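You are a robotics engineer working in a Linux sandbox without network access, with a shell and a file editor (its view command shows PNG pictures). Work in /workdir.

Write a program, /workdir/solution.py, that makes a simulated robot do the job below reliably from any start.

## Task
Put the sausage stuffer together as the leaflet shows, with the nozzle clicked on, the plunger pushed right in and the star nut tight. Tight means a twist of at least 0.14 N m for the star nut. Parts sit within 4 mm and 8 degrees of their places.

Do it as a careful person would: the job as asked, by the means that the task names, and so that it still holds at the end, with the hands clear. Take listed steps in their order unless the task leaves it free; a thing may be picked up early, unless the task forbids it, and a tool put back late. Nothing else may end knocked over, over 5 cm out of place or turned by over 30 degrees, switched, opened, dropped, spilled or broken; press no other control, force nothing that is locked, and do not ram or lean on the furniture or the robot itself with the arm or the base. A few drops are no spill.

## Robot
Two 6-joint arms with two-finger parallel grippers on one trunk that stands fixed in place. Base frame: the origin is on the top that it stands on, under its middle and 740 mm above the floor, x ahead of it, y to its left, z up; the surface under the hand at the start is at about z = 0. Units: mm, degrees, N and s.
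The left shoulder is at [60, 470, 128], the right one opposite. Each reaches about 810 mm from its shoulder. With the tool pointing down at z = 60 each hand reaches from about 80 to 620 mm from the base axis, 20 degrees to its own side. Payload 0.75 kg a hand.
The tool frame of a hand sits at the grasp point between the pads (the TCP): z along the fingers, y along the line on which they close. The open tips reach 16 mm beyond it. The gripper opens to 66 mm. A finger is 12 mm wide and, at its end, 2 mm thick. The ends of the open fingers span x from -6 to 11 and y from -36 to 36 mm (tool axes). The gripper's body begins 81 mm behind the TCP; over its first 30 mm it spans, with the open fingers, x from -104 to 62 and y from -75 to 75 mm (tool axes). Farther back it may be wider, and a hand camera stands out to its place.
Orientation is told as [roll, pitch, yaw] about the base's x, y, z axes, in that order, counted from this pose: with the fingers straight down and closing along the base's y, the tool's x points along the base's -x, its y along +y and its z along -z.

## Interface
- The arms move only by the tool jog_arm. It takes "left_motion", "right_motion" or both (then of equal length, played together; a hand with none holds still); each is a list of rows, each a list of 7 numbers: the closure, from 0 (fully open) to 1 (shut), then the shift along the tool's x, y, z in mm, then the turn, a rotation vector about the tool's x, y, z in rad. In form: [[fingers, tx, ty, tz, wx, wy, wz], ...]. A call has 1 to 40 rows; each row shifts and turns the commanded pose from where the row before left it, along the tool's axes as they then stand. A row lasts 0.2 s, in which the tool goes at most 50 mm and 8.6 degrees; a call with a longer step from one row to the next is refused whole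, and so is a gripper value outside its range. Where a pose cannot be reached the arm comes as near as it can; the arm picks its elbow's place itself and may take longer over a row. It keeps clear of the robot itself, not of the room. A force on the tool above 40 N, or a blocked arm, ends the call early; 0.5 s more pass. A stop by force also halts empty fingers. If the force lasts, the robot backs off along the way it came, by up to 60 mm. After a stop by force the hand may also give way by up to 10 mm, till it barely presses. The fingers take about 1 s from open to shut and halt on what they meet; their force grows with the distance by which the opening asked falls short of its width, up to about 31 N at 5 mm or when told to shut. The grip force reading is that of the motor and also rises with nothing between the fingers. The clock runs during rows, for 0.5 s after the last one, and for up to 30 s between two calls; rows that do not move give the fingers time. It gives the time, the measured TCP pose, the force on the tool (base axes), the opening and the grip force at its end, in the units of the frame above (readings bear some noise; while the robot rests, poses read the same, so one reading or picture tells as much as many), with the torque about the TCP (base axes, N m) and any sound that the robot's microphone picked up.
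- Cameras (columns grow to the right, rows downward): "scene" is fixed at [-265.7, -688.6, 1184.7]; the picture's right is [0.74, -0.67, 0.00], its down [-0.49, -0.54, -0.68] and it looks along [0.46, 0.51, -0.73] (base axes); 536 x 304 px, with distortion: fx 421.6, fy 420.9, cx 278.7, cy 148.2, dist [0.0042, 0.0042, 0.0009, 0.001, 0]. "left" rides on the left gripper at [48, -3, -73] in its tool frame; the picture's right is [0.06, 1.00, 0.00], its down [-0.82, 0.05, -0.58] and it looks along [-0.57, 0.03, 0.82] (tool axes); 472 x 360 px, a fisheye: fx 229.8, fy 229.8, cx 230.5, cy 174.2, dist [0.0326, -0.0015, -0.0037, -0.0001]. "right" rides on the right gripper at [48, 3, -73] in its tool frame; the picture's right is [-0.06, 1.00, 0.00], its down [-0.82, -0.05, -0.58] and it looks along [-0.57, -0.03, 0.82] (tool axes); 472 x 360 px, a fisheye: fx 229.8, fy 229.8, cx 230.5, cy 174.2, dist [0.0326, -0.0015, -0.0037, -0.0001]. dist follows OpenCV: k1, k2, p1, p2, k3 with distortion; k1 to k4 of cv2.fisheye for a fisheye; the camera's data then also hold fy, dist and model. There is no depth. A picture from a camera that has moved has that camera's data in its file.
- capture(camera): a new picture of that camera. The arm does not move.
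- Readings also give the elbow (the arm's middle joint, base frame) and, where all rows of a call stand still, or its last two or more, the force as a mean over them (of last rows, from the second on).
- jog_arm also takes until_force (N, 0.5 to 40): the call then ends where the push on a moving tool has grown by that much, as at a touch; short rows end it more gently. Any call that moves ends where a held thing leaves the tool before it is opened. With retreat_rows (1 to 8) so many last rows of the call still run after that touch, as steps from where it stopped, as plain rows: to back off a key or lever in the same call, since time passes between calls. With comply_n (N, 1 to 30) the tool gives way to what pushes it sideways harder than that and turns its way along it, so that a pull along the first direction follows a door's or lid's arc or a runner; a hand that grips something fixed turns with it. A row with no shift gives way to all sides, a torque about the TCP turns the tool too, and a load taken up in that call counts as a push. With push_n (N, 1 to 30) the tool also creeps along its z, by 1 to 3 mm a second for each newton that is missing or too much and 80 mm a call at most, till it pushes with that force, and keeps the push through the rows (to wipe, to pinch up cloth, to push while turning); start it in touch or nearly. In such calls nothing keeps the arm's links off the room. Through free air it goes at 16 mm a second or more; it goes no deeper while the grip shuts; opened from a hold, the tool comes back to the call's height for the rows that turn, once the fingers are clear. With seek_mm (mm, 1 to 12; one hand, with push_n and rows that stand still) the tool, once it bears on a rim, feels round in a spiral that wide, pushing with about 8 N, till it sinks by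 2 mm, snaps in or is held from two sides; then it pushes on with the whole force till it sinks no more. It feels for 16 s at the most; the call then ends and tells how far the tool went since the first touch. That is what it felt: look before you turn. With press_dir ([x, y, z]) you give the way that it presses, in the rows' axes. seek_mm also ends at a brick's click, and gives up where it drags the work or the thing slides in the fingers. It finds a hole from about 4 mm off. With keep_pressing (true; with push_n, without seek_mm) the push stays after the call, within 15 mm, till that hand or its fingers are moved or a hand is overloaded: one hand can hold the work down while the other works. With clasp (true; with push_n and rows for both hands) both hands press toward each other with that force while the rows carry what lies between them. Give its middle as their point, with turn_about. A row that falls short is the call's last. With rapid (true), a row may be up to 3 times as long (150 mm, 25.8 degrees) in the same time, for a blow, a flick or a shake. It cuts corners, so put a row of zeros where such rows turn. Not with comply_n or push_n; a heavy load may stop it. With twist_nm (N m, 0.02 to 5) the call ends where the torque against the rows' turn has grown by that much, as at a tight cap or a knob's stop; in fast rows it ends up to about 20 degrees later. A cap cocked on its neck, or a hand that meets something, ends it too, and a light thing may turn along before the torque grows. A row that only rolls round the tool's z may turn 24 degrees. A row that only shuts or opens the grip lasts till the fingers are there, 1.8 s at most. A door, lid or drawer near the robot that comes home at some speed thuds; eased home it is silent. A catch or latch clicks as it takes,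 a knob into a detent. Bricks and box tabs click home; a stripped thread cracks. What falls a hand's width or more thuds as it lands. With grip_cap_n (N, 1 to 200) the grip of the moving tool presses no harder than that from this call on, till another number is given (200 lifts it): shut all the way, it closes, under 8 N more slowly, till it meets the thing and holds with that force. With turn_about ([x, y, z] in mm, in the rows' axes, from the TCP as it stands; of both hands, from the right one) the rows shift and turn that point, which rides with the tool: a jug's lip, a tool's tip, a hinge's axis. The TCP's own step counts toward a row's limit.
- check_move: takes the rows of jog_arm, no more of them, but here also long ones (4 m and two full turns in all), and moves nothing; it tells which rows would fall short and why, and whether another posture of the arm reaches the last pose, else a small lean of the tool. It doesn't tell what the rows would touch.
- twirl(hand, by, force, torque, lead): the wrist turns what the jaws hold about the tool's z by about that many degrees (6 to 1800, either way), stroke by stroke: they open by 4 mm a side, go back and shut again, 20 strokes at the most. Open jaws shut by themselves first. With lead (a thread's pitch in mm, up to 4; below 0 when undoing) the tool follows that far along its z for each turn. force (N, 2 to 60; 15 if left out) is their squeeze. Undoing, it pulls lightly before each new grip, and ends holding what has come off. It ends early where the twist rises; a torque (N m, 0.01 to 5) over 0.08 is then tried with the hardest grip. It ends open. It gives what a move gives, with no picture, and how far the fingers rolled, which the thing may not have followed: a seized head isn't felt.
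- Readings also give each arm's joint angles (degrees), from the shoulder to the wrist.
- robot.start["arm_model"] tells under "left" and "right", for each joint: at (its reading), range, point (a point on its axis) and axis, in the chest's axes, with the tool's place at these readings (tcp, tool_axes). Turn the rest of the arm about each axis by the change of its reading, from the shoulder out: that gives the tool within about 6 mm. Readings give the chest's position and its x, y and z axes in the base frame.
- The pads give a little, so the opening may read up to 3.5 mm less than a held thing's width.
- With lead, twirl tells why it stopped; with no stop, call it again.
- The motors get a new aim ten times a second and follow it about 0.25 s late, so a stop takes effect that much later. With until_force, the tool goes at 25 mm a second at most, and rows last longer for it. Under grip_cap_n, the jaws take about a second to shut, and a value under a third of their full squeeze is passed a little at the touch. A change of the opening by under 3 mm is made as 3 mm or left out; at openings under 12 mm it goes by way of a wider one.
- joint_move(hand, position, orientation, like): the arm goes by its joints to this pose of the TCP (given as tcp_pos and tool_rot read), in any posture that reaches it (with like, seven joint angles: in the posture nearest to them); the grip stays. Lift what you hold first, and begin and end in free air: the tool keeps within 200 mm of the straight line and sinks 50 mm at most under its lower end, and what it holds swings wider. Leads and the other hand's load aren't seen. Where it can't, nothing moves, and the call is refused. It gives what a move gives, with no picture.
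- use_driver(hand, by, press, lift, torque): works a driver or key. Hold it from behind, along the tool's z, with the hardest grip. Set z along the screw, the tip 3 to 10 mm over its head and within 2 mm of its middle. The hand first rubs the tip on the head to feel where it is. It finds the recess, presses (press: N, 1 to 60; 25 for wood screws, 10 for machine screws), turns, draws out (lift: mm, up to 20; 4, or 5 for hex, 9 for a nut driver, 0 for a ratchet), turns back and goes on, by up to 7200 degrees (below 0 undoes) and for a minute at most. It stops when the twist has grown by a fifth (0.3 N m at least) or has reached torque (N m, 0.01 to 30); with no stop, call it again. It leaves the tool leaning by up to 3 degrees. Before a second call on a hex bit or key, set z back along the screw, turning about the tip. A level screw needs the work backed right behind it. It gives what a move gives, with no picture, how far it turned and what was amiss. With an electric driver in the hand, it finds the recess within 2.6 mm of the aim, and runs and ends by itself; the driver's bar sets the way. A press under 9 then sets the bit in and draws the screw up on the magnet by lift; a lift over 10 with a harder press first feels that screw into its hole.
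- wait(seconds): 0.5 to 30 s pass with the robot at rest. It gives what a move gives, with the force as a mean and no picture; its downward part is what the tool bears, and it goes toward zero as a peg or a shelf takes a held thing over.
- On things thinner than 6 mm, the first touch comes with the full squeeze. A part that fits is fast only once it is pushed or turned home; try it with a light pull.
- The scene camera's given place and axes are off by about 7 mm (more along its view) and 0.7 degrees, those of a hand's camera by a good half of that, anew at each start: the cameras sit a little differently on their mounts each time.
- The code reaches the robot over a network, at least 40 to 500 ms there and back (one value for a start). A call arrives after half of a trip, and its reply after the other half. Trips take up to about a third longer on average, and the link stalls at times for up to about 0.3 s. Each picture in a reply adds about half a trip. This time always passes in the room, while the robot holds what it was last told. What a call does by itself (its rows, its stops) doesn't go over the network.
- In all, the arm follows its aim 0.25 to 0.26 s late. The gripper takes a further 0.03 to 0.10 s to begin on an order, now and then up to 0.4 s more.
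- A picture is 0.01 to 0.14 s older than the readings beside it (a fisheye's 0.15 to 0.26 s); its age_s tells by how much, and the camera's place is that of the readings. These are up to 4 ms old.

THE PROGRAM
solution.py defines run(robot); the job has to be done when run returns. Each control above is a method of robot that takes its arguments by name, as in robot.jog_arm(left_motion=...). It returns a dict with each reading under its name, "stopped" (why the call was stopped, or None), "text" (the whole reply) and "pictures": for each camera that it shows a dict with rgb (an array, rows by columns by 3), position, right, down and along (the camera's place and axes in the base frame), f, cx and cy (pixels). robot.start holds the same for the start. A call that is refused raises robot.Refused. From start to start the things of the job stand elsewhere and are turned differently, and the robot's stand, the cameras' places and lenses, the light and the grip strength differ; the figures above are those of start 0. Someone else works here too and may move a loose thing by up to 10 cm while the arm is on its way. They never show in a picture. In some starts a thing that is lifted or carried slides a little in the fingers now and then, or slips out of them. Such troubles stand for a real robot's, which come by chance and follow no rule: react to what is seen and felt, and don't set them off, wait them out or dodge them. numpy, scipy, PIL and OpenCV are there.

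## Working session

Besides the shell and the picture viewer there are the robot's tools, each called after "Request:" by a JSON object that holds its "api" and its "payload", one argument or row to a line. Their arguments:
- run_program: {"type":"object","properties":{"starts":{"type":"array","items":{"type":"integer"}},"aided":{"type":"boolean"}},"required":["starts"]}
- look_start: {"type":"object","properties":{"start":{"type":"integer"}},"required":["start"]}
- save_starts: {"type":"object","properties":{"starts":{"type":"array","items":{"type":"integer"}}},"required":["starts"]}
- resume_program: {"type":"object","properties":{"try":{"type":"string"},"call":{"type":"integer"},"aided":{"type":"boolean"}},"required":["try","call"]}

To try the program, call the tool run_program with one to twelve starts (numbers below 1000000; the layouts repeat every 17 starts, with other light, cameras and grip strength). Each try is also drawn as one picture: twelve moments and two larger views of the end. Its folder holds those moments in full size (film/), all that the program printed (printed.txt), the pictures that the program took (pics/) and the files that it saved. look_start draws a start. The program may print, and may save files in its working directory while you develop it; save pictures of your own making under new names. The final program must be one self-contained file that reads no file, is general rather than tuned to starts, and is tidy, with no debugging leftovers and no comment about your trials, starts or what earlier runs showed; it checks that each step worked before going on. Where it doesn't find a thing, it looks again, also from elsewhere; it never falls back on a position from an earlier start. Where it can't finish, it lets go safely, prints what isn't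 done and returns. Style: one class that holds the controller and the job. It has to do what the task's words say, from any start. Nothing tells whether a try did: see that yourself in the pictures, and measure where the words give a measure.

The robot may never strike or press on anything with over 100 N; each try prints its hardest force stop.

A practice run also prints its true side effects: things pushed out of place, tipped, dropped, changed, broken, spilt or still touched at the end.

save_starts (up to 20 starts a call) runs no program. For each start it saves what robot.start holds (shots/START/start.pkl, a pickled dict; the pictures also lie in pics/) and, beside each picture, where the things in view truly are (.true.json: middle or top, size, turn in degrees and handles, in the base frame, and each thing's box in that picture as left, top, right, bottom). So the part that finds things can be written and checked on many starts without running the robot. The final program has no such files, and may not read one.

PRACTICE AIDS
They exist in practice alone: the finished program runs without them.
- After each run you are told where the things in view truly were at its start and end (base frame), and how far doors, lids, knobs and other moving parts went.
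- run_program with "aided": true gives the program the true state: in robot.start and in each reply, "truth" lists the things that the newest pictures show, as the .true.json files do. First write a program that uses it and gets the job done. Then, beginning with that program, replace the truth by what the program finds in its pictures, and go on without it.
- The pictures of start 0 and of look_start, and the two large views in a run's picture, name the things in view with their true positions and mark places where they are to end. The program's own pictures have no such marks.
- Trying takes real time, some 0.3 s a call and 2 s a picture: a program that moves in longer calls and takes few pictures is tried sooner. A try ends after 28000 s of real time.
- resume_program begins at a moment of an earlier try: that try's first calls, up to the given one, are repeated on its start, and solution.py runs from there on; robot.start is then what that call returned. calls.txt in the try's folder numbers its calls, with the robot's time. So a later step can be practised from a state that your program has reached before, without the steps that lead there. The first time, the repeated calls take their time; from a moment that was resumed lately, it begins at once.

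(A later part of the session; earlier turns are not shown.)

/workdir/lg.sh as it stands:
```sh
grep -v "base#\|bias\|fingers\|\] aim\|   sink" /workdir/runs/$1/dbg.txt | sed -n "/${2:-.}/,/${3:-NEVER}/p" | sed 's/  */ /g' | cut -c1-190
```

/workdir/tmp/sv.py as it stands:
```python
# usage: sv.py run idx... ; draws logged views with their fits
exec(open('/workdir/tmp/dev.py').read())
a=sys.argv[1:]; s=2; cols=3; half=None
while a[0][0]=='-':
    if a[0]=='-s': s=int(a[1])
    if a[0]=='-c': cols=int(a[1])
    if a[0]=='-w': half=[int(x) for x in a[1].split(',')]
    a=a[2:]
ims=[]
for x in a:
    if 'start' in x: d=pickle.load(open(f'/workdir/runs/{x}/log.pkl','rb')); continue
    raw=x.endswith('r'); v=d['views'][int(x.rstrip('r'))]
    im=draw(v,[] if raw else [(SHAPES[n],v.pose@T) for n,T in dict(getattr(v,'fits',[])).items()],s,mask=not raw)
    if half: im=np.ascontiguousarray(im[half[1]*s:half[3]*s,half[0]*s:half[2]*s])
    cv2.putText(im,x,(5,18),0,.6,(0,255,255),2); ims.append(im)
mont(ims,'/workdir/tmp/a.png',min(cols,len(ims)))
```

View /workdir/tmp/a.png

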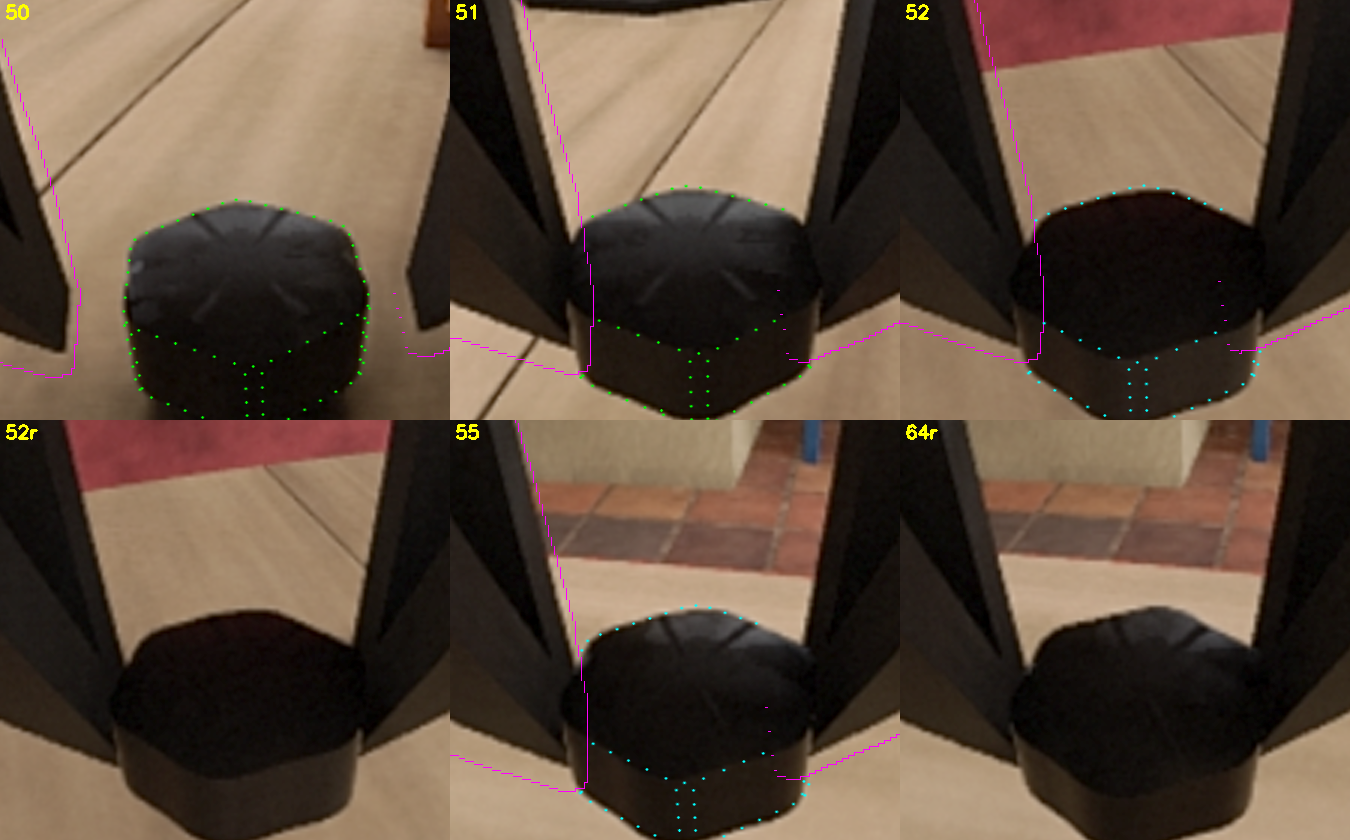

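```bash
cd /workdir; sh lg.sh 031_start12 "MARK fit_lever" "MARK start_nut" | grep -v "bring" | head -90
```

```text
MARK fit_lever call 447 t=708
 located#82 s0.86 w27 l0.96 [465.1 360.9 10.2] ypr -4.1 0.2 -0.0 nut
721s [452] plan 3.3 [ -0.5 0. 12.9 0. 160. 0. ] [ 0.2 0.4 12.9 145.6 84.1 -25.7]
 spot#83 s0.80 w52 l1.00 [465.4 360.4 8.5] ypr -5.5 -0.1 -0.8 nut
 spot#84 s0.74 w64 l0.99 [465.6 360.6 8.6] ypr -5.6 -0.2 -1.2 nut
 spot#85 s0.65 w71 l1.00 [465.5 360.7 8.5] ypr -5.5 -0.4 -0.8 nut
751s [471] shut 30.8 30.1 [ 0.4 -0.2 -0.1 -0.7 -0.1 -0.1]
 gauge#86 s0.73 w48 l0.00 [464.5 361. 64.7] ypr -125.3 1.0 0.0 nut 30.8 [-0. -0.2 0.7 0.2 0.1 0.2]
MARK nutheld call 474 t=754
 gauge#87 s0.77 w52 l0.00 [489.8 21.7 150.6] ypr -68.1 -1.3 -0.2 nut 30.8 [-0.3 -0.1 -0.6 -0.2 -0.1 -1.3]
 gauge#88,89 s0.62 w53 l0.00 [486.1 18.9 128.5] ypr -68.2 0.0 1.5 nut 30.8 [ 0.3 0.8 -2.3 0.9 0.1 -1.5]
 gauge#90,91 s0.75 w57 l0.00 [483.3 23. 118. ] ypr -66.3 0.8 -1.9 nut 30.8 [-1.1 -1. 3.2 -2. -0.1 0.2]
788s [496] over [-2.7 3.2 12.9]
 gauge#92,93 s0.71 w61 l0.00 [486. 16.4 107.6] ypr -65.7 -0.2 1.4 nut 30.8 [ 2.1 0.5 -1.7 0.7 -0.5 0.6]
804s [511] over [ 0.5 -3. 2.5]
 gauge#94,95 s0.74 w61 l0.00 [485. 21.7 110.2] ypr -66.3 0.3 -0.2 nut 30.8 [-0.9 -0.2 0.5 0.2 0.1 0.3]
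812s [519] over [-0.7 2.1 5.1]
 gauge#96,97 s0.79 w62 l0.00 [487. 20.8 110.1] ypr -66.5 -0.4 -0.5 nut 30.8 [-0.8 -0.4 0.7 0.1 0.4 0.2]
826s [533] over [1.1 1.3 4.9]
 gauge#98,99 s0.75 w59 l0.00 [488.9 17.9 104.1] ypr -67.0 -0.6 -0.3 nut 30.8 [ 0.6 0.4 0.2 0.1 0.1 -0.3]
836s [542] on [ 3. -1.6 -1. ]
 gauge#100,101 s0.76 w61 l0.00 [485.1 21.1 116.6] ypr -66.1 1.1 0.0 nut 30.8 [-0.2 -0. -1.2 0.1 0.2 0.6]
845s [551] over [-0.5 1.4 11.5]
 gauge#102,103 s0.71 w59 l0.00 [487.7 16.9 109.2] ypr -64.7 -0.4 -0.5 nut 30.8 [ 1.2 0.2 0.4 -0.5 -0.2 1.6]
861s [566] over [ 1.8 -2.7 4.1]
 gauge#104,105 s0.78 w61 l0.00 [484.1 19.8 111.1] ypr -66.2 1.4 0.9 nut 30.8 [-1.1 -0.1 0.3 0.2 -0.8 -0.2]
875s [580] over [-1.4 0. 6. ]
 gauge#106,107 s0.74 w58 l0.00 [485.2 19.6 109.8] ypr -66.9 -0.7 0.3 nut 30.8 [-1. -0.2 0.1 0.3 0.2 -0.2]
885s [589] over [-0.5 0.2 4.6]
 gauge#108,109 s0.77 w58 l0.00 [486.6 19.7 104.8] ypr -68.0 -0.8 -0.2 nut 30.8 [-0.2 0.1 0.6 0.2 0.1 -0.6]
894s [598] on [ 0.8 0.2 -0.3]
 gauge#110,111 s0.73 w58 l0.00 [487.2 20.5 114.3] ypr -66.7 0.9 0.1 nut 30.8 [ 0.7 0.4 -0.8 -0. -0.3 -0.4]
902s [605] over [0.3 0.8 9.1]
 gauge#112,113 s0.77 w61 l0.00 [486.3 18.4 110.9] ypr -67.9 -0.6 1.2 nut 30.8 [-0.2 0.1 0.4 0.7 0. -1.5]
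908s [611] over [-0.5 -1. 5.7]
 gauge#114,115 s0.75 w63 l0.00 [489.9 18.5 107.4] ypr -66.2 0.5 -1.5 nut 30.8 [ 1.8 0.3 -1.6 -0.8 -0.3 0.7]
921s [624] over [ 2.7 -1.3 2.3]
 gauge#116,117 s0.73 w59 l0.00 [486.6 20.7 109.5] ypr -67.0 -0.0 0.4 nut 30.8 [-1.5 -0.3 1.4 -0.1 0.5 -0.3]
936s [638] over [-0.4 1.1 4.4]
 gauge#118,119 s0.73 w55 l0.00 [485. 20.5 102.1] ypr -67.2 0.4 0.3 nut 30.8 [-0.4 -0.3 0.6 -0. -1.3 -0.4]
949s [651] on [-0.6 0.8 -3.1]
 part#120,121 s0.32 w39 l0.00 [480.1 17.3 106.3] ypr -20.2 1.6 4.3 nut [ 2.2 -5.6 14.5 4.8 1.3 69.5]
Setback while starting the nut: the nut does not show in its place
 located#122 s0.74 w20 l1.00 [549.9 100. 8. ] ypr -12.2 1.3 -2.9 nut
 located#123 s0.75 w29 l1.00 [547.9 100.6 9. ] ypr -17.8 -1.1 -1.1 nut
987s [674] plan 3.39 [ -2.9 0. 13.1 0. 150. 0. ] [ -1.5 2.6 13.1 76.4 132.3 -20.5]
 spot#124 s0.73 w54 l1.00 [547.9 99.7 9.4] ypr -18.0 -0.9 -0.4 nut
 spot#125 s0.68 w61 l1.00 [547.9 99.8 9. ] ypr -17.4 -0.5 -0.2 nut
 spot#126 s0.61 w73 l1.00 [548.5 99.3 8.5] ypr -16.3 -0.0 -0.7 nut
1026s [704] shut 27.6 30.1 [12.4 -0. -2.3 0.9 1.7 2.4]
 gauge#127 s0.62 w46 l0.00 [553.1 123.7 47.9] ypr -78.1 0.6 -1.2 nut 27.6 [ 0.3 -0.3 0.6 -0.4 -2.5 -2.1]
MARK nutheld call 707 t=1029
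 gauge#128 s0.62 w46 l0.00 [487.6 23.3 154.7] ypr -67.7 0.0 1.0 nut 27.6 [-0.1 0.1 0.2 0.5 0.2 -1.1]
 gauge#129,130 s0.57 w52 l0.00 [485.6 19.3 126.2] ypr -67.2 -0.7 0.1 nut 27.6 [-1.7 -0.2 1. -0.1 -0.6 -0.5]
 gauge#129,130 s0.55 w50 l0.00 [484.5 19.8 126.6] ypr -61.9 -1.5 0.4 nut 27.6 [-2.6 -1. 1.4 0. 0.2 4.9]
1073s [730] relay 0.68 9 [125. 215. 11. 0. 0. 165.] [-14.6 -0. 8.6 -0.9 154. 0.4]
 gauge#133 s0.60 w43 l0.00 [127.8 215.3 75.4] ypr 165.4 0.4 -0.5 nut 27.3 [ 0.8 0.6 0.1 -0. -0.6 0.1]
1095s [738] laid [ 3.5 -0.7 -0.8 -0.7 -1.2 0.1]
 located#134 s0.89 w26 l0.96 [121.6 216.7 11. ] ypr -11.7 0.1 -0.1 nut
1110s [745] plan 1.73 [ -2.9 0. 13.1 0. 150. 0. ] [ 2.9 -0. 13.1 -173.9 0. 46.6]
 spot#135 s0.68 w49 l1.00 [122.1 217. 9.6] ypr -11.9 -0.5 1.2 nut
 spot#136 s0.64 w57 l1.00 [122.3 216.8 9.8] ypr -12.3 -0.7 0.7 nut
 spot#137 s0.63 w76 l0.92 [121.7 216.9 10.2] ypr -12.5 -1.7 0.2 nut
1135s [760] shut 31.1 30.3 [ 0.3 0.5 -0.4 0.1 -0.1 0.1]
 gauge#138 s0.66 w49 l0.00 [122.4 217.5 68.9] ypr 167.3 1.7 -0.2 nut 31.1 [-0.8 0.3 0.7 0.4 -0.2 -0.2]
MARK nutheld call 763 t=1139
 gauge#139 s0.72 w55 l0.00 [485. 17.3 147.1] ypr -67.0 -2.0 -0.2 nut 31.1 [-0.6 -0.3 -0.4 0.2 0.4 -0.1]
 gauge#140,141 s0.69 w57 l0.00 [484.8 21.4 125.8] ypr -66.7 0.9 0.1 nut 31.1 [-0.3 -0.4 0.1 0. 0.1 -0.1]
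 gauge#142,143 s0.68 w59 l0.00 [486.4 19.1 112.9] ypr -66.1 0.3 0.1 nut 31.1 [ 0.6 0.2 -0.3 -0. -0.1 0.3]
1166s [780] over [ 0.8 -0.6 7.7]
 gauge#144,145 s0.73 w62 l0.00 [484.5 21.3 112.8] ypr -67.8 -0.5 0.1 nut 31.1 [-1.3 -0.1 0.7 0.2 0.2 -0.9]
1180s [794] over [-1.1 1.8 7.6]
 gauge#146,147 s0.67 w58 l0.00 [488.1 17.8 108.1] ypr -69.7 0.5 -0.5 nut 31.1 [ 0.9 0.1 0.1 -1. 0. -3.6]
1194s [808] over [ 2.4 -2. 3. ]
 gauge#148,149 s0.66 w59 l0.00 [486.8 20.1 111.2] ypr -66.2 0.5 0.6 nut 31.1 [ 0.2 -0. -0.6 0.3 -0.2 0.2]
1209s [822] over [1.4 0.4 6.1]
 gauge#150,151 s0.65 w59 l0.00 [489. 17. 102.4] ypr -66.1 -0.3 0.3 nut 31.1 [-0. 0. -0.3 0.1 0.2 0.2]
1224s [837] on [ 3.4 -2.6 -2.7]
 gauge#152,153 s0.66 w57 l0.00 [484.9 20.7 119.5] ypr -67.0 -0.1 -0.2 nut 31.1 [-1.2 -0.4 1.2 0.1 -0.2 0.3]
1232s [844] over [-0.7 1. 14.4]
 gauge#154,155 s0.70 w61 l0.00 [484.4 19.7 107.3] ypr -65.8 0.8 0.7 nut 31.1 [ 0. 0.2 -0.2 0. 0.2 0.2]
1248s [859] over [-1. -0.1 2.2]
 gauge#156,157 s0.67 w57 l0.00 [485.7 18.6 108.9] ypr -66.6 0.3 0.4 nut 31.1 [ 0.3 -0.1 0. 0.1 0.1 -0. ]
1262s [873] over [ 0.1 -1.1 3.7]
 gauge#158,159 s0.69 w62 l0.00 [485.4 19.6 108.5] ypr -66.0 -0.8 -0.2 nut 31.1 [ 1. 0.4 -0.8 -0.3 -0.2 0.9]
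1276s [887] over [-0.3 0.1 3.3]
 gauge#160,161 s0.71 w62 l0.00 [484.9 19.7 103.4] ypr -67.5 -0.7 -1.1 nut 31.1 [-0.7 -0.6 2.9 -0.6 -0.1 -1.8]
1285s [896] on [-1. 0.1 -1.8]
 gauge#162,163 s0.62 w53 l0.00 [487.6 19.2 109.7] ypr -66.5 1.8 0.2 nut 31.1 [-0.1 0.4 -2.4 0.2 -1.5 0. ]
1292s [902] over [ 0.9 -0.8 4.6]
```

```bash
cd /workdir; sed -n '/MARK nutheld call 474/,/Setback/p' runs/031_start12/dbg.txt | sed 's/  */ /g' | cut -c1-150 | sed -n 1,100p | grep -v "gauge"
```

```text
MARK nutheld call 474 t=754
 base#87 left sup 0.81 w 76 [ 1.8 0.2 -1.6 0.8 -0.5 0.4]
763s [477] bias [-0.3 1.2 0.3 0.6 0.7 0.2]
768s [481] bring [-1. -0.1 -0.8 0.2 -0.5 0.3] [-0.9 -0.1 -0.8] [9.8, -10.5, 1.3]
768s [481] aim -15 70 256.5
 base#88 left sup 0.82 w 84 [ 1.4 -0.9 -3.2 0.8 -1. 0.5]
775s [484] bias [-2. 1.1 0.6 0.5 1.2 0.4]
 base#89 right sup 0.81 w 222 [-0.3 0.2 1.8 -0.2 0.6 0.2]
777s [486] bias [ 0.5 2.2 -0.5 0.7 0.1 -0.2]
785s [492] bring [-0.7 0.6 -0.7 -0. 0.1 -0.1] [-0.8 0.6 -0.7] [7.9, -5.7, 1.3]
 base#90 left sup 0.82 w 77 [ 1.6 -0.2 -1.8 0.4 -0.3 0.2]
786s [494] bias [ 0.1 0.8 -0.9 0.3 0.4 0.1]
 base#91 right sup 0.81 w 222 [-0.1 -0.2 1.9 -0.3 0.4 0.2]
788s [496] bias [ 0.9 1.8 0.3 0.5 -0. -0.1]
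788s [496] over [-2.7 3.2 12.9]
801s [507] bring [ 0.6 0.3 -0.5 -0.2 0.2 0.1] [ 0.5 0.3 -0.5] [3.5, -2.7, 0.7]
 base#92 left sup 0.83 w 77 [ 1.6 0.7 -4. -0.3 -1.1 -0.1]
802s [509] bias [-0.6 -1.2 -1.7 -0.7 0.8 0.2]
 base#93 right sup 0.79 w 216 [-0.2 0.1 1.5 -0.2 0.5 0.2]
804s [511] bias [ 0.1 2. -0.4 0.6 0.1 -0.1]
804s [511] over [ 0.5 -3. 2.5]
809s [515] bring [-0.1 0.3 0.3 -0.4 0.1 -0.1] [-0.2 0.2 0.3] [-3.3, 2.2, -0.9]
 base#94 left sup 0.79 w 78 [ 1.7 1. -3.1 -0.5 -0.6 -0.2]
810s [517] bias [ 0.5 -1.3 -2.7 -0.8 0.3 0.1]
 base#95 right sup 0.80 w 222 [ 0.1 -0. 1.5 -0.4 0.4 0.2]
812s [519] bias [ 0.8 1.9 0.1 0.5 -0.1 -0.1]
812s [519] over [-0.7 2.1 5.1]
823s [529] bring [ 0.1 0.2 1.1 -0. 0.2 0.2] [0.1 0.2 1.1] [-4.2, 4.6, -0.6]
 base#96 left sup 0.80 w 76 [ 1.9 0. -1.7 0. -0.1 0.1]
825s [531] bias [ 1. 0.5 -2. -0. 0.1 0.1]
 base#97 right sup 0.80 w 223 [-0. 0.1 1.7 -0.2 0.5 0.2]
826s [533] bias [ 0.3 2.1 -0.2 0.6 0.1 -0.2]
826s [533] over [1.1 1.3 4.9]
828s [534] sink [ 0.5 -0.9 -1. ] 0.35 [-1.6, 0.9, 1.4]
829s [535] sink [-0.1 -0.1 -5.4] 0.14 [-0.2, 0.5, 3.2]
830s [536] sink [ 0.3 -0.5 -5.5] 0.49 [-2.8, 2.6, 3.6]
831s [537] sink [ 0.7 -0.9 -5.7] 0.89 [4.2, -4.5, 12.4]
832s [538] sink [ 1. -1.1 -5.8] 1.15 [5.1, -4.5, 12.9]
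 base#98 left sup 0.80 w 80 [ 1.7 -0.1 -2.5 0.2 -0.5 0.3]
834s [540] bias [ 0.1 0.1 -1.2 0.1 0.5 0.3]
 base#99 right sup 0.80 w 215 [-0.3 0.1 1.8 -0.2 0.4 0.2]
836s [542] bias [ 0.7 1.6 0.1 0.5 0. -0.1]
836s [542] on [ 3. -1.6 -1. ]
842s [547] bring [-0.3 -0.4 1.1 0.1 0.1 -0.1] [-0.3 -0.3 1.1] [2.3, -2.4, -1.2]
 base#100 left sup 0.82 w 83 [ 1.4 -0.3 0.2 -0. 0.5 0.3]
843s [549] bias [ 1.8 0.6 -1.7 0.3 -0.5 0.2]
 base#101 right sup 0.80 w 220 [-0.4 0.2 1.7 -0.1 0.5 0.2]
845s [551] bias [ 0.1 1.6 -0.3 0.5 0.2 -0.1]
845s [551] over [-0.5 1.4 11.5]
858s [562] bring [ 1.5 0.7 0.6 -0.1 -0.2 0.3] [1.5 0.7 0.6] [4.6, -4.4, 1.3]
 base#102 left sup 0.82 w 77 [ 1.6 -0.1 -1.6 0.1 -0.2 0.2]
859s [564] bias [ 0.5 0.5 -1.4 0.1 0.2 0.1]
 base#103 right sup 0.80 w 218 [-0.2 0.1 1.8 -0.2 0.4 0.2]
861s [566] bias [ 0.6 1.6 0.1 0.5 0.1 -0.1]
861s [566] over [ 1.8 -2.7 4.1]
872s [576] bring [-0.2 -0.7 0.3 -0. -0.1 -0. ] [-0.2 -0.7 0.3] [-6.4, 5.3, -1.3]
 base#104 left sup 0.82 w 80 [ 1.9 0.8 -2.4 -0.6 -0.3 -0.2]
873s [578] bias [ 1.1 -1. -3. -0.7 -0. 0.1]
 base#105 right sup 0.80 w 222 [-0.1 -0. 1.8 -0.3 0.4 0.2]
875s [580] bias [ 0.8 1.7 0.2 0.5 -0. -0.1]
875s [580] over [-1.4 0. 6. ]
882s [585] bring [-0. -0.2 0.4 -0.1 0.2 -0.2] [-0.1 -0.2 0.4] [-7.5, 7.2, -2.8]
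 base#106 left sup 0.81 w 81 [ 1.8 1. -3.2 -0.5 -0.6 -0.2]
883s [587] bias [ 0.5 -1.2 -2.7 -0.8 0.3 0. ]
 base#107 right sup 0.80 w 220 [-0.2 0.1 1.8 -0.2 0.4 0.2]
885s [589] bias [ 0.6 1.6 0.1 0.5 0.1 -0.1]
885s [589] over [-0.5 0.2 4.6]
887s [590] sink [ 0.1 -0. 0. ] 0.27 [-2.2, 1.6, 0.0]
888s [591] sink [-0.1 0.5 -0.7] 0.61 [-4.4, 3.4, 0.1]
889s [592] sink [ 0.6 -0.2 -4.4] 0.6 [3.7, -4.4, 4.8]
890s [593] sink [ 0.3 -0.1 -4.5] 0.91 [-0.8, 1.0, 4.0]
891s [594] sink [ 0.3 -0.1 -4.5] 1.13 [-3.6, 4.2, 3.0]
 base#108 left sup 0.81 w 83 [ 1.7 0.2 -1.9 -0. -0.3 0.1]
892s [596] bias [ 0.7 -0.1 -1.6 -0.1 0.2 0.2]
 base#109 right sup 0.81 w 218 [-0.2 0. 1.8 -0.2 0.4 0.2]
894s [598] bias [ 0.6 1.7 0.1 0.5 0.1 -0.1]
894s [598] on [ 0.8 0.2 -0.3]
898s [601] bring [-0. 0.7 -1.1 0. -0. 0.1] [-0. 0.7 -1.1] [11.7, -11.0, 1.5]
 base#110 left sup 0.82 w 81 [ 1.7 0.6 -0.8 -0.4 0.2 -0. ]
900s [603] bias [ 1.9 -0.3 -2.3 -0.3 -0.3 0.1]
 base#111 right sup 0.81 w 224 [-0.4 -0. 2.1 -0.2 0.6 0.3]
902s [605] bias [ 0.4 2.1 -0.2 0.7 0.1 -0.2]
902s [605] over [0.3 0.8 9.1]
904s [607] bring [-0.3 -0.2 0.8 0. 0. 0.1] [-0.3 -0.2 0.8] [-8.3, 9.4, -2.7]
 base#112 left sup 0.82 w 79 [ 1.9 1.3 -2.9 -0.6 -0.5 -0.2]
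906s [609] bias [ 0.9 -1.6 -2.7 -0.8 0.2 0. ]
 base#113 right sup 0.80 w 221 [-0.4 -0. 1.9 -0.2 0.5 0.3]
```

```bash
cd /workdir; python3 tmp/sv.py -c 4 -s 2 -w 150,90,320,260 031_start12 94 95 96 97 116 117 118 119 120 121 120r 121r
```

```text
(no output)
```

View /workdir/tmp/a.png

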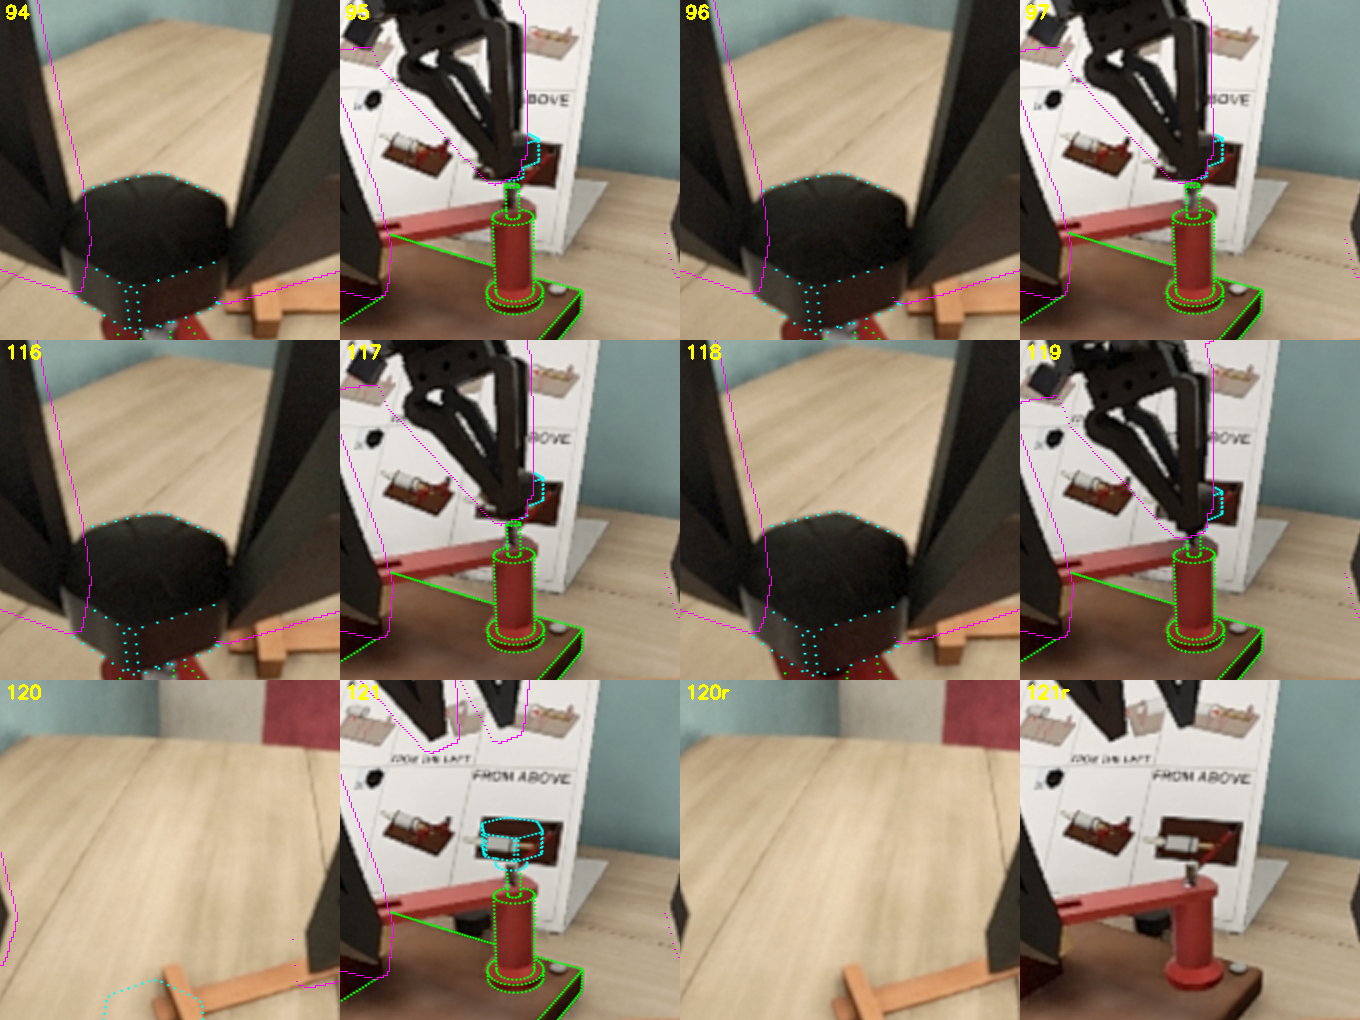

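```bash
cd /workdir; for r in runs/02[4-9]_start* runs/03[01]_start*; do [ -f $r/dbg.txt ] || continue; echo "== $r: $(sed -n '/MARK nutheld/,/MARK start_nut/p' $r/dbg.txt | grep -a "\] over\|\] on \|part#\|\] aim" | sed 's/  */ /g; s/^[0-9]*s \[[0-9]*\] //; s/ypr.*nut//; s/l0.00 \[[^]]*\]//' | grep -B1 -a "^on\|^ part\|aim" | grep -v "^--" | head -12 | tr '\n' '|')"; done | cut -c1-330
```

```text
== runs/024_start0: aim 15 60 285.0|over [0.4 0.6 3.4]|on [ 1.2 1.9 -7.2]| part#124,125 s0.72 w85   [ 0. 0.2 6.7 0.7 -0.2 91.7]|
== runs/024_start15: 
== runs/024_start4: 
== runs/024_start5: 
== runs/025_start15: 
== runs/025_start4: 
== runs/026_start15: 
== runs/026_start2: aim 0 70 256.5|over [0.4 0.2 5.2]|on [-0. 0.4 -4.4]| part#122,123 s0.72 w91   [-0.7 -0.4 8.6 0.6 0.3 8.1]|
== runs/026_start4: 
== runs/027_start13: aim 0 60 285.0|over [0. 0.5 3.4]|on [ 1.5 1.3 -7.3]| part#123,124 s0.75 w87   [ 0.1 0.6 6.4 0.2 -0.4 92.4]|
== runs/027_start15: aim 0 60 285.0|over [-1.8 -1.1 5.8]|on [-2.1 0.6 -0.9]|over [-0.2 0.5 3.6]|on [ 0. 0.3 -5.6]| part#132,133 s0.74 w86   [ 0.1 -0. 6.7 -0.5 -0.1 92.2]|
== runs/027_start4: 
== runs/027_start5: aim 15 70 256.5|over [0. 0.5 4.2]|on [ 0.5 0.4 -6.1]| part#119,120 s0.69 w89   [ 0.2 -0.3 7.4 -2. -0.6 98.4]|
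== runs/027_start7: aim 0 70 256.5|over [0.4 0. 5.4]|on [ 1. 0. -6.]| part#99,100 s0.75 w96   [-1. -0.5 8.3 -0.4 -0.7 5.2]|
== runs/027_start9: aim 15 70 256.5|over [-0.9 0.2 3.8]|on [-0.9 0.2 -2.4]|over [0.4 0.2 3.6]|on [ 0.7 1.1 -6.5]| part#131,132 s0.71 w86   [-0.1 0.2 7. -0.3 0.2 89.7]|
== runs/028_start4: 
== runs/029_start0: 
== runs/030_start1: aim 15 70 256.5|over [ 0.3 -0.5 5.6]|on [ 0. -0. -5.5]| part#125,126 s0.68 w85   [ 0. -0.4 7. -1.8 0.1 89.1]|
== runs/030_start10: aim 0 70 285.0|over [-1.6 0.5 6.7]|on [-1. -0.4 -1.7]|over [ 0.3 -0.1 4.8]|on [ 0.8 1.3 -4.9]| part#123,124 s0.70 w84   [-0.1 -0.3 7.5 -0.2 -0.1 84.3]|
== runs/030_start3: aim 0 60 285.0|over [-1.3 1.6 7.2]|on [ 0.1 0.5 -5.6]| part#124,125 s0.75 w87   [-0.1 0.1 6.7 0.3 -0.4 88.9]|
== runs/030_start4: aim 0 50 285.0|over [0.4 0.2 5.1]|on [ 1.3 -0. -6.5]| part#138,139 s0.80 w94   [ -0.1 0.3 6.3 0. -0.9 101.9]|
== runs/030_start6: aim 15 70 256.5|over [ 0.3 -0.2 2.6]|on [ 0.1 0.1 -5.6]| part#117,118 s0.72 w90   [-0. -0.2 6.9 0.1 0.3 90.5]|
== runs/030_start8: aim -15 70 256.5|over [-0. 0.1 5.6]|on [-0.6 0.4 -4.7]| part#115,116 s0.76 w98   [-0.7 -0.5 8.1 0.1 0. 8. ]|
== runs/031_start11: aim 15 70 256.5|over [-0.3 0.3 5. ]|on [-0.1 0.6 -2.6]|over [1.8 0.7 6.6]|on [ 1.2 0.9 -7.2]| part#131,132 s0.68 w88   [-0.2 -0.5 7.4 -0.9 -0.5 92.7]|
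== runs/031_start12: aim -15 70 256.5|over [1.1 1.3 4.9]|on [ 3. -1.6 -1. ]|over [-0.5 0.2 4.6]|on [ 0.8 0.2 -0.3]|over [-0.4 1.1 4.4]|on [-0.6 0.8 -3.1]| part#120,121 s0.32 w39   [ 2.2 -5.6 14.5 4.8 1.3 69.5]|aim 0 30 300.0|aim 0 30 300.0|aim 0 70 256.5|aim 0 20 380.0|
== runs/031_start14: aim 0 60 285.0|over [0.5 0.3 4.9]|on [ 0.4 0.2 -5.6]| part#117,118 s0.77 w96   [-0.3 -0.1 7. 0.1 -0.1 91.6]|
== runs/031_start16: aim 0 70 256.5|over [-0. 0.6 3.9]|on [-0.2 0.2 -5.1]| part#119,120 s0.70 w90   [-0.4 -0.4 8. 0.1 -0.1 7.2]|
== runs/031_start17: aim 0 60 285.0|over [-0.3 0.2 5.3]|on [-0.2 0.8 -2. ]|over [0.2 0.4 3.8]|on [ 0.3 0.5 -5.9]| part#154,155 s0.77 w93   [ 0.4 0.2 7.1 0.7 -0.5 91.6]|
== runs/031_start19: aim 0 60 285.0|over [ 0. -0.2 4.1]|on [-0.5 0.2 -4.7]| part#130,131 s0.71 w90   [-0.2 0.1 7.5 0.1 -0.3 1. ]|
```

```bash
cd /workdir; for r in runs/02[4-9]_start* runs/03[01]_start*; do [ -f $r/dbg.txt ] || continue; echo "== $r: $(sed -n '/MARK leverheld/,/MARK fit_lever/p' $r/dbg.txt | grep -a "\] over\|\] on \|\] down\|Setb" | sed 's/  */ /g; s/^[0-9]*s \[[0-9]*\] //; s/ypr.*nut//; s/l0.00 \[[^]]*\]//; s/\[[^]]*,[^]]*\]//; s/while putting the lever on//' | grep -B1 -a "^on\|^down\|Setb" | grep -v "^--" | head -12 | tr '\n' '|')"; done | cut -c1-400
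```

```text
== runs/024_start0: over [ 0.5 -1.2 5.7]|on [ 0.5 -1.4 -3.3]|down [-0.8 0.6 0.8 0. 0.5 -0.2] |
== runs/024_start15: 
== runs/024_start4: 
== runs/024_start5: 
== runs/025_start15: 
== runs/025_start4: 
== runs/026_start15: 
== runs/026_start2: over [0.4 0.2 4.5]|on [-0.7 2.4 -0.7]|over [ 0.3 -0.3 3.7]|on [ -0.1 -0.6 -10.4]|down [-0.8 1.4 0.5 0.9 -0. 0.4] |
== runs/026_start4: 
== runs/027_start13: over [ 0. -0.1 3.5]|on [-0.1 0. -7.1]|down [-0.4 0.5 2.5 2.6 -1.1 0.1] |Setback : the lever does not sit in its place|over [-0.3 0.4 5.5]|on [-0.2 -1.2 -4.7]|down [-1.1 1.6 7.7 1.8 -0.4 0.2] |
== runs/027_start15: over [-0.2 -0.3 5.4]|on [0.5 1. 0.4]|over [-0.2 0.4 5.2]|on [ 0.1 0.4 -7.5]|down [-0. 0.7 0.9 3. -0. 0. ] |
== runs/027_start4: 
== runs/027_start5: over [ 0.4 -0.4 3.6]|on [ 0. 0.9 -10.9]|down [ 0.3 -1.5 0.3 -0.4 -0. -0.4] |
== runs/027_start7: over [-0.1 -0.5 3.7]|on [-0.3 0.8 -8.1]|down [ 0.9 -1. 1.3 -1.1 0. -0. ] |
== runs/027_start9: over [ 0.3 -0. 4.2]|on [-0.8 -1.6 1. ]|over [0.6 0.7 4.8]|on [-0.2 0.9 -6.8]|down [ 0.3 -1.1 2. -0.8 -0.7 -0.2] |
== runs/028_start4: 
== runs/029_start0: 
== runs/030_start1: over [0.1 0.2 4.8]|on [-0.5 1.1 -6.3]|down [ 0.5 -2.2 3.2 -0.9 2. -0.8] |
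== runs/030_start10: over [-0.4 0. 4.7]|on [ -0.4 0.4 -12.2]|down [-0.9 0.2 0.9 0.1 -0.2 -0.2] |
== runs/030_start3: over [ 1.6 -1.1 5.6]|on [ 0.9 1.3 -8.2]|down [ 0.2 -1.6 2.5 -0.5 2.6 -0.1] |
== runs/030_start4: over [ 0.2 -0.4 3.1]|on [ 1. -1.2 -7. ]|down [-1.5 0.5 9.4 1.2 -1.4 -0.2] |Setback : the lever does not go down on the pin|over [ 0.3 -0. 4.4]|on [-0.3 -0.4 -9.6]|down [-0.3 0.5 2.2 1.8 -1. -0. ] |
== runs/030_start6: over [ 0.3 -0.2 4.4]|on [ -0.1 1.1 -10.3]|down [ 0.2 -0.4 1.2 -0.9 -0.4 -0.1] |
== runs/030_start8: over [-0.1 0. 4. ]|on [-1.4 0.1 -8.8]|down [-0.2 1.1 2.3 -0. 2.6 -0.1] |Setback : the lever does not sit in its place|over [0.3 0.1 3.5]|on [-0. -0.1 -7.8]|down [ 0.1 0.7 0.8 -1. -0.1 0.3] |
== runs/031_start11: over [-0.2 -0.7 5.9]|on [-0.1 1. -8.2]|down [ 0.4 -1.8 1. -1.6 0.2 -0.5] |
== runs/031_start12: over [0.3 0.4 2.7]|on [-0.4 1.1 -7.1]|down [ 0.9 -0.8 1. -0.3 0.1 0.1] |
== runs/031_start14: over [0. 0.2 4. ]|on [ -0.1 1.2 -10.5]|down [ 0.4 -1.3 1.4 -0.9 0.2 -0.4] |
== runs/031_start16: over [-0.4 -0.1 4.1]|on [-1. 0.1 -2.7]|over [0.1 0.5 2.9]|on [-0.2 1.2 -6.9]|down [ 0.8 -1. 9.5 -0.7 -1.1 -0. ] |Setback : the lever does not go down on the pin|over [-0.3 -0.2 4. ]|on [-0.7 0.4 -9.6]|down [ 0.8 0.1 2.2 -0.7 -0.5 0.2] |
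== runs/031_start17: over [-0.5 0.2 3.9]|on [-0.2 0.8 -3.6]|down [ 0. -0.9 10.8 0.4 -2.9 -0. ] |Setback : the lever does not go down on the pin|over [ 0.3 -0.7 9.6]|on [ 0.5 -0.4 -7.5]|down [-0.8 0.9 0.6 -0.2 0.1 0.3] |
== runs/031_start19: Setback : stopped in row 4 (left hand): the held thing left the tool; the commanded pose is now the measured one|over [-0.4 0.1 5.2]|on [ 0.6 -1.2 -3. ]|down [-0.8 1.1 6.4 -1.7 0.2 0.3] |
```

```bash
cd /workdir; sed -n '/MARK leverheld/,/Setback/p' runs/030_start8/dbg.txt | sed 's/  */ /g' | cut -c1-150 | grep -v "base#\|bias" | tail -28 | head -60 | sed -n '1,200p' > /dev/null; for r in 030_start8 031_start17; do awk '/MARK leverheld/{f=1} f{print} /Setback/{if(f)exit}' runs/$r/dbg.txt | sed 's/  */ /g' | cut -c1-150 | grep -v "base#\|bias" | tail -24; done
```

```text
 gauge#69,70 s0.90 w190 l0.00 [407.1 82.5 115.3] ypr 144.1 0.1 0.1 lever 23.6 [-0. 0.1 -0. 0.1 0.2 -0. ]
589s [412] bring [-0.2 0.1 -1.1 0.1 0.1 -0.3] [-0.2 0.6 -0.9] [-6.0, 6.8, -2.5]
 gauge#71,72 s0.89 w186 l0.00 [407.2 81.6 110.3] ypr 144.0 2.0 0.1 lever 23.6 [ 0.7 0.1 0.1 0. -0.1 0.1]
591s [416] over [-0.6 -0.2 9.3]
600s [426] bring [ 0.2 0.7 0.8 0.1 -0.5 0.2] [ 0.2 0.2 -0.1] [-2.3, 2.2, -1.4]
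 gauge#73,74 s0.88 w188 l0.00 [407.2 81.1 105.7] ypr 144.4 2.4 0.0 lever 23.6 [-0.1 -0.1 -0. -0.1 0.2 -0. ]
603s [430] over [-0.1 0. 4. ]
604s [431] sink [-0. 0. -0.3] 0.38 [-2.6, 2.8, -0.8]
605s [432] sink [ 0.1 -1.5 0. ] 0.61 [0.7, -0.9, 0.3]
606s [433] sink [-0.5 -1.2 -5.5] 0.43 [-2.3, 3.2, -2.1]
607s [434] sink [-0.3 -1. -8.5] 0.41 [-1.5, 2.3, -1.3]
608s [435] sink [ -0.4 -0.9 -11.3] 0.39 [-2.7, 3.6, -1.8]
 gauge#75,76 s0.86 w177 l0.00 [406.3 81.5 94.4] ypr 144.1 3.1 -0.1 lever 23.6 [ 0.4 -0.1 -0.1 -0. 0.4 -0. ]
610s [439] on [-1.4 0.1 -8.8]
612s [440] sink [ 0.4 -0.8 0.1] 0.7 [-1.4, 2.2, -1.0]
612s [441] sink [ 0.9 -1.1 -1.1] 0.87 [-0.5, 1.5, 1.2]
613s [442] sink [ 0.5 -0.6 -6.3] 0.63 [-2.9, 3.8, -2.5]
614s [443] sink [ 0.4 -0.8 -8.3] 0.77 [-0.5, 0.8, 0.4]
615s [444] sink [ 0.1 -0.6 -12.2] 0.68 [-1.5, 1.9, -0.4]
616s [445] sink [ 0.1 -0.6 -12.4] 1.0 [-0.1, 1.5, 6.8]
 gauge#77,78 s0.88 w179 l0.00 [406.8 80.5 80.3] ypr 144.1 -2.6 -0.1 lever 23.6 [-0.4 -0. -1.5 0.2 6.8 0. ]
618s [449] down [-0.2 1.1 2.3 -0. 2.6 -0.1] [-3.2, 4.8, 2.8]
 part#79,80 s0.94 w197 l0.00 [407.2 80. 80.9] ypr 144.3 -2.5 3.5 lever [-0.8 1.2 2.9 3.5 2.5 0.1]
Setback while putting the lever on: the lever does not sit in its place
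964s [619] bring [ 0.2 -0.4 -0.7 0. -0. -0.3] [ 0.2 0.2 -0.7] [8.3, -13.7, 0.8]
 gauge#108,109 s0.87 w193 l0.00 [399.4 -19.5 104.6] ypr 144.1 1.7 0.4 lever 23.5 [ 0. -0.3 -0.3 0.2 0.1 -0. ]
967s [623] over [-0.5 0.2 3.9]
968s [624] sink [ 0.1 1.2 -2. ] 0.32 [7.7, -11.9, 0.0]
969s [625] sink [ 0.1 1.2 -2. ] 0.56 [4.9, -6.6, -1.8]
970s [626] sink [-0.5 2.3 -2.9] 0.83 [-2.9, 3.8, -4.3]
971s [627] sink [-0.3 1.9 -2.4] 1.2 [1.4, -2.4, -1.2]
972s [628] sink [-0.2 1.4 -2.1] 1.43 [0.2, 0.5, -1.1]
972s [629] sink [-0.1 1.6 -1.6] 1.56 [-6.2, 9.0, -3.8]
973s [630] sink [ 0.1 1.2 -5. ] 1.07 [-5.4, 8.4, -3.1]
974s [631] sink [ 0.1 0.4 -5.7] 1.29 [2.0, -3.8, 0.7]
975s [632] sink [ 0.5 0.4 -6.7] 1.57 [-3.0, 5.6, -2.9]
 gauge#110,111 s0.90 w198 l0.00 [399.3 -19.5 98.3] ypr 144.5 2.4 0.4 lever 23.5 [ 0.2 0.2 0.4 0.1 0.2 -0.1]
978s [636] on [-0.2 0.8 -3.6]
979s [637] sink [-0.4 0.6 1.5] 0.96 [-5.0, 7.1, -3.5]
980s [638] sink [ 0.5 -0.3 2.1] 1.17 [2.8, -3.4, 0.0]
981s [639] sink [0.2 0.1 2.2] 1.47 [-5.4, 6.3, -2.3]
982s [640] sink [ 0.2 0.1 -0.3] 1.27 [-4.9, 8.0, -3.1]
982s [641] sink [ 0.6 -0.3 -0.7] 1.49 [-1.5, 3.8, -0.5]
983s [642] sink [ 0.6 -0.3 -3.6] 1.46 [-2.3, 2.2, -0.6]
984s [643] sink [ 0.7 -0.8 -6.7] 1.82 [1.2, -1.8, 1.7]
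 gauge#112,113 s0.90 w184 l0.00 [399.8 -19.5 88.9] ypr 144.5 2.9 0.5 lever 23.5 [-0.2 -0.1 0.5 0. 0. -0.1]
987s [647] down [ 0. -0.9 10.8 0.4 -2.9 -0. ] [0.9, -2.9, 0.8]
Setback while putting the lever on: the lever does not go down on the pin
```

```bash
cd /workdir; sh lg.sh 030_start4 "MARK clear_nut" "MARK plungerheld" | grep -v "enter\|push\|bring\|part#" | cut -c1-250 | uniq -f3 | head -50; grep -a "\[345\] TEXT\|\[954\] TEXT" runs/030_start4/dbg.txt | cut -c1-500
```

```text
MARK clear_nut call 253 t=523
 located#55 s0.93 w45 l1.00 [195. 371.2 29.8] ypr -87.7 0.5 -0.0 nozzle
534s [257] plan 4.97 [ 26.2 0. 9.7 0. 175. 0. ] [ 26.2 4.1 8.8 -1.7 171. -37.9]
 spot#56 s0.93 w69 l0.99 [194.7 371.2 30.4] ypr -88.0 -1.6 0.1 nozzle
 spot#57 s0.92 w82 l0.97 [195. 371.3 30.6] ypr -88.2 -2.0 0.1 nozzle
 spot#58 s0.84 w86 l0.81 [188.4 375.1 29.9] ypr -94.0 -0.2 0.1 nozzle
570s [280] shut 38.2 33.1 [-0.7 0.8 -3.5 0.1 -0.4 -0.4]
 located#59 s0.93 w46 l0.99 [191.9 372.8 29.2] ypr -98.8 1.5 0.1 nozzle
586s [289] plan 4.94 [ 26.2 0. 9.7 0. 175. 0. ] [ 26.2 4.1 8.8 -1.7 171. -37.9]
 spot#60 s0.92 w68 l0.97 [191.9 373.1 30. ] ypr -99.1 -1.2 0.2 nozzle
 spot#61 s0.92 w85 l0.95 [192. 373.1 30.3] ypr -99.1 -1.2 0.2 nozzle
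 spot#62 s0.87 w92 l0.86 [192.4 372.8 30.3] ypr -99.6 -1.4 0.2 nozzle
607s [302] shut 32.4 32.9 [-0.6 -1. 1.3 0.2 -0. 0.3]
 gauge#63 s0.88 w68 l0.00 [193.1 371.8 90.3] ypr -101.9 -0.9 -24.4 nozzle 32.4 [ 1.3 1.3 -0. -0. 0.9 -2.3]
 gauge#64 s0.87 w67 l0.00 [320. 272.4 92.5] ypr -89.7 0.0 -0.0 nozzle 32.4 [-0.5 0.2 0.4 -0. -0.3 0.1]
 gauge#65 s0.91 w70 l0.00 [321.7 252.8 68. ] ypr -89.9 -0.1 0.2 nozzle 32.4 [ 0.5 0.1 -0.3 0. -0.1 0. ]
 [327] TEXT None ['heard: snap']
MARK fit_nozzle call 332 t=650
MARK check_nozzle call 335 t=655
 located#67 s0.86 w128 l0.78 [ 126.7 -166.8 34.2] ypr -117.4 2.1 -2.5 plunger
665s [339] plan 2.76 [ 12.6 0. 6.7 -178.5 0. 23.5] [ 12.6 0.6 6.6 173.6 -1. -22.8]
 spot#68 s0.79 w151 l0.69 [ 126.9 -169.4 34.4] ypr -117.2 1.3 0.6 plunger
 [345] TEXT None ["right hand out of reach, approached as far as the arm can: row 3 (row 3: the arm would meet the robot's body; short by 7.0 mm and 1.0 degrees)"]
 [346] TEXT None ["right hand out of reach, approached as far as the arm can: row 1 (row 1: the arm would meet the robot's body; short by 10.0 mm and 1.0 degrees)"]
 [347] TEXT None ["right hand out of reach, approached as far as the arm can: row 1 (row 1: the arm would meet the robot's body; short by 9.0 mm and 1.0 degrees)"]
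 [351] TEXT None ["right hand out of reach, approached as far as the arm can: row 1 (row 1: the arm would meet the robot's body; short by 8.0 mm and 1.0 degrees)"]
 [352] TEXT None ["right hand out of reach, approached as far as the arm can: row 1 (row 1: the arm would meet the robot's body; short by 9.0 mm and 1.0 degrees)"]
 [353] TEXT None ["right hand out of reach, approached as far as the arm can: row 1 (row 1: the arm would meet the robot's body; short by 8.0 mm and 1.0 degrees)"]
 [354] TEXT None ["right hand out of reach, approached as far as the arm can: row 1 (row 1: the arm would meet the robot's body; short by 9.0 mm and 1.0 degrees)"]
 [355] TEXT None ["right hand out of reach, approached as far as the arm can: row 1 (row 1: the arm would meet the robot's body; short by 8.0 mm and 1.0 degrees)"]
 spot#69 s0.88 w142 l0.70 [ 127. -169.1 33.3] ypr -117.2 0.6 1.1 plunger
 [358] TEXT None ["right hand out of reach, approached as far as the arm can: row 1 (row 1: the arm would meet the robot's body; short by 3.0 mm and 0.0 degrees)"]
Setback while putting the plunger in: the right arm falls short
 [363] TEXT None ["right hand out of reach, approached as far as the arm can: row 2 (row 2: the arm would meet the robot's body; short by 5.0 mm and 0.0 degrees)"]
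Setback while putting the plunger in: the right arm falls short
 located#70 s0.86 w125 l0.79 [ 127.2 -166.9 31.7] ypr -117.3 0.8 0.0 plunger
713s [372] plan 3.67 [ -3. 0. 6.2 -179.3 0. 15.7] [ -3. 0.5 6.2 174.4 -0.7 -15.3]
 spot#71 s0.89 w128 l0.66 [ 127.1 -168.9 33.7] ypr -117.2 0.9 0.8 plunger
 spot#72 s0.88 w152 l0.67 [ 127.1 -169.5 33.5] ypr -117.2 0.6 1.0 plunger
 spot#73 s0.87 w164 l0.60 [ 126.9 -169.6 32.8] ypr -117.2 0.0 1.2 plunger
744s [394] shut 14.9 32.5 [-0.7 0.3 -0.3 0. -0.3 0. ]
 [395] TEXT None ["right hand out of reach, approached as far as the arm can: row 6 (row 6: the arm would meet the robot's body; short by 5.0 mm and 0.0 degrees)"]
 gauge#74 s0.83 w100 l0.00 [ 127. -168.8 83.6] ypr -117.3 -0.2 -2.9 plunger 14.9 [-0.6 -0.3 -0.2 0.6 0.3 -0.3]
MARK plungerheld call 397 t=748
   [345] TEXT None ["right hand out of reach, approached as far as the arm can: row 3 (row 3: the arm would meet the robot's body; short by 7.0 mm and 1.0 degrees)"]
   [954] TEXT None ["right hand out of reach, approached as far as the arm can: row 1 (row 1: the arm can't take that pose from this posture; short by 0.0 mm and 3.0 degrees)"]
```

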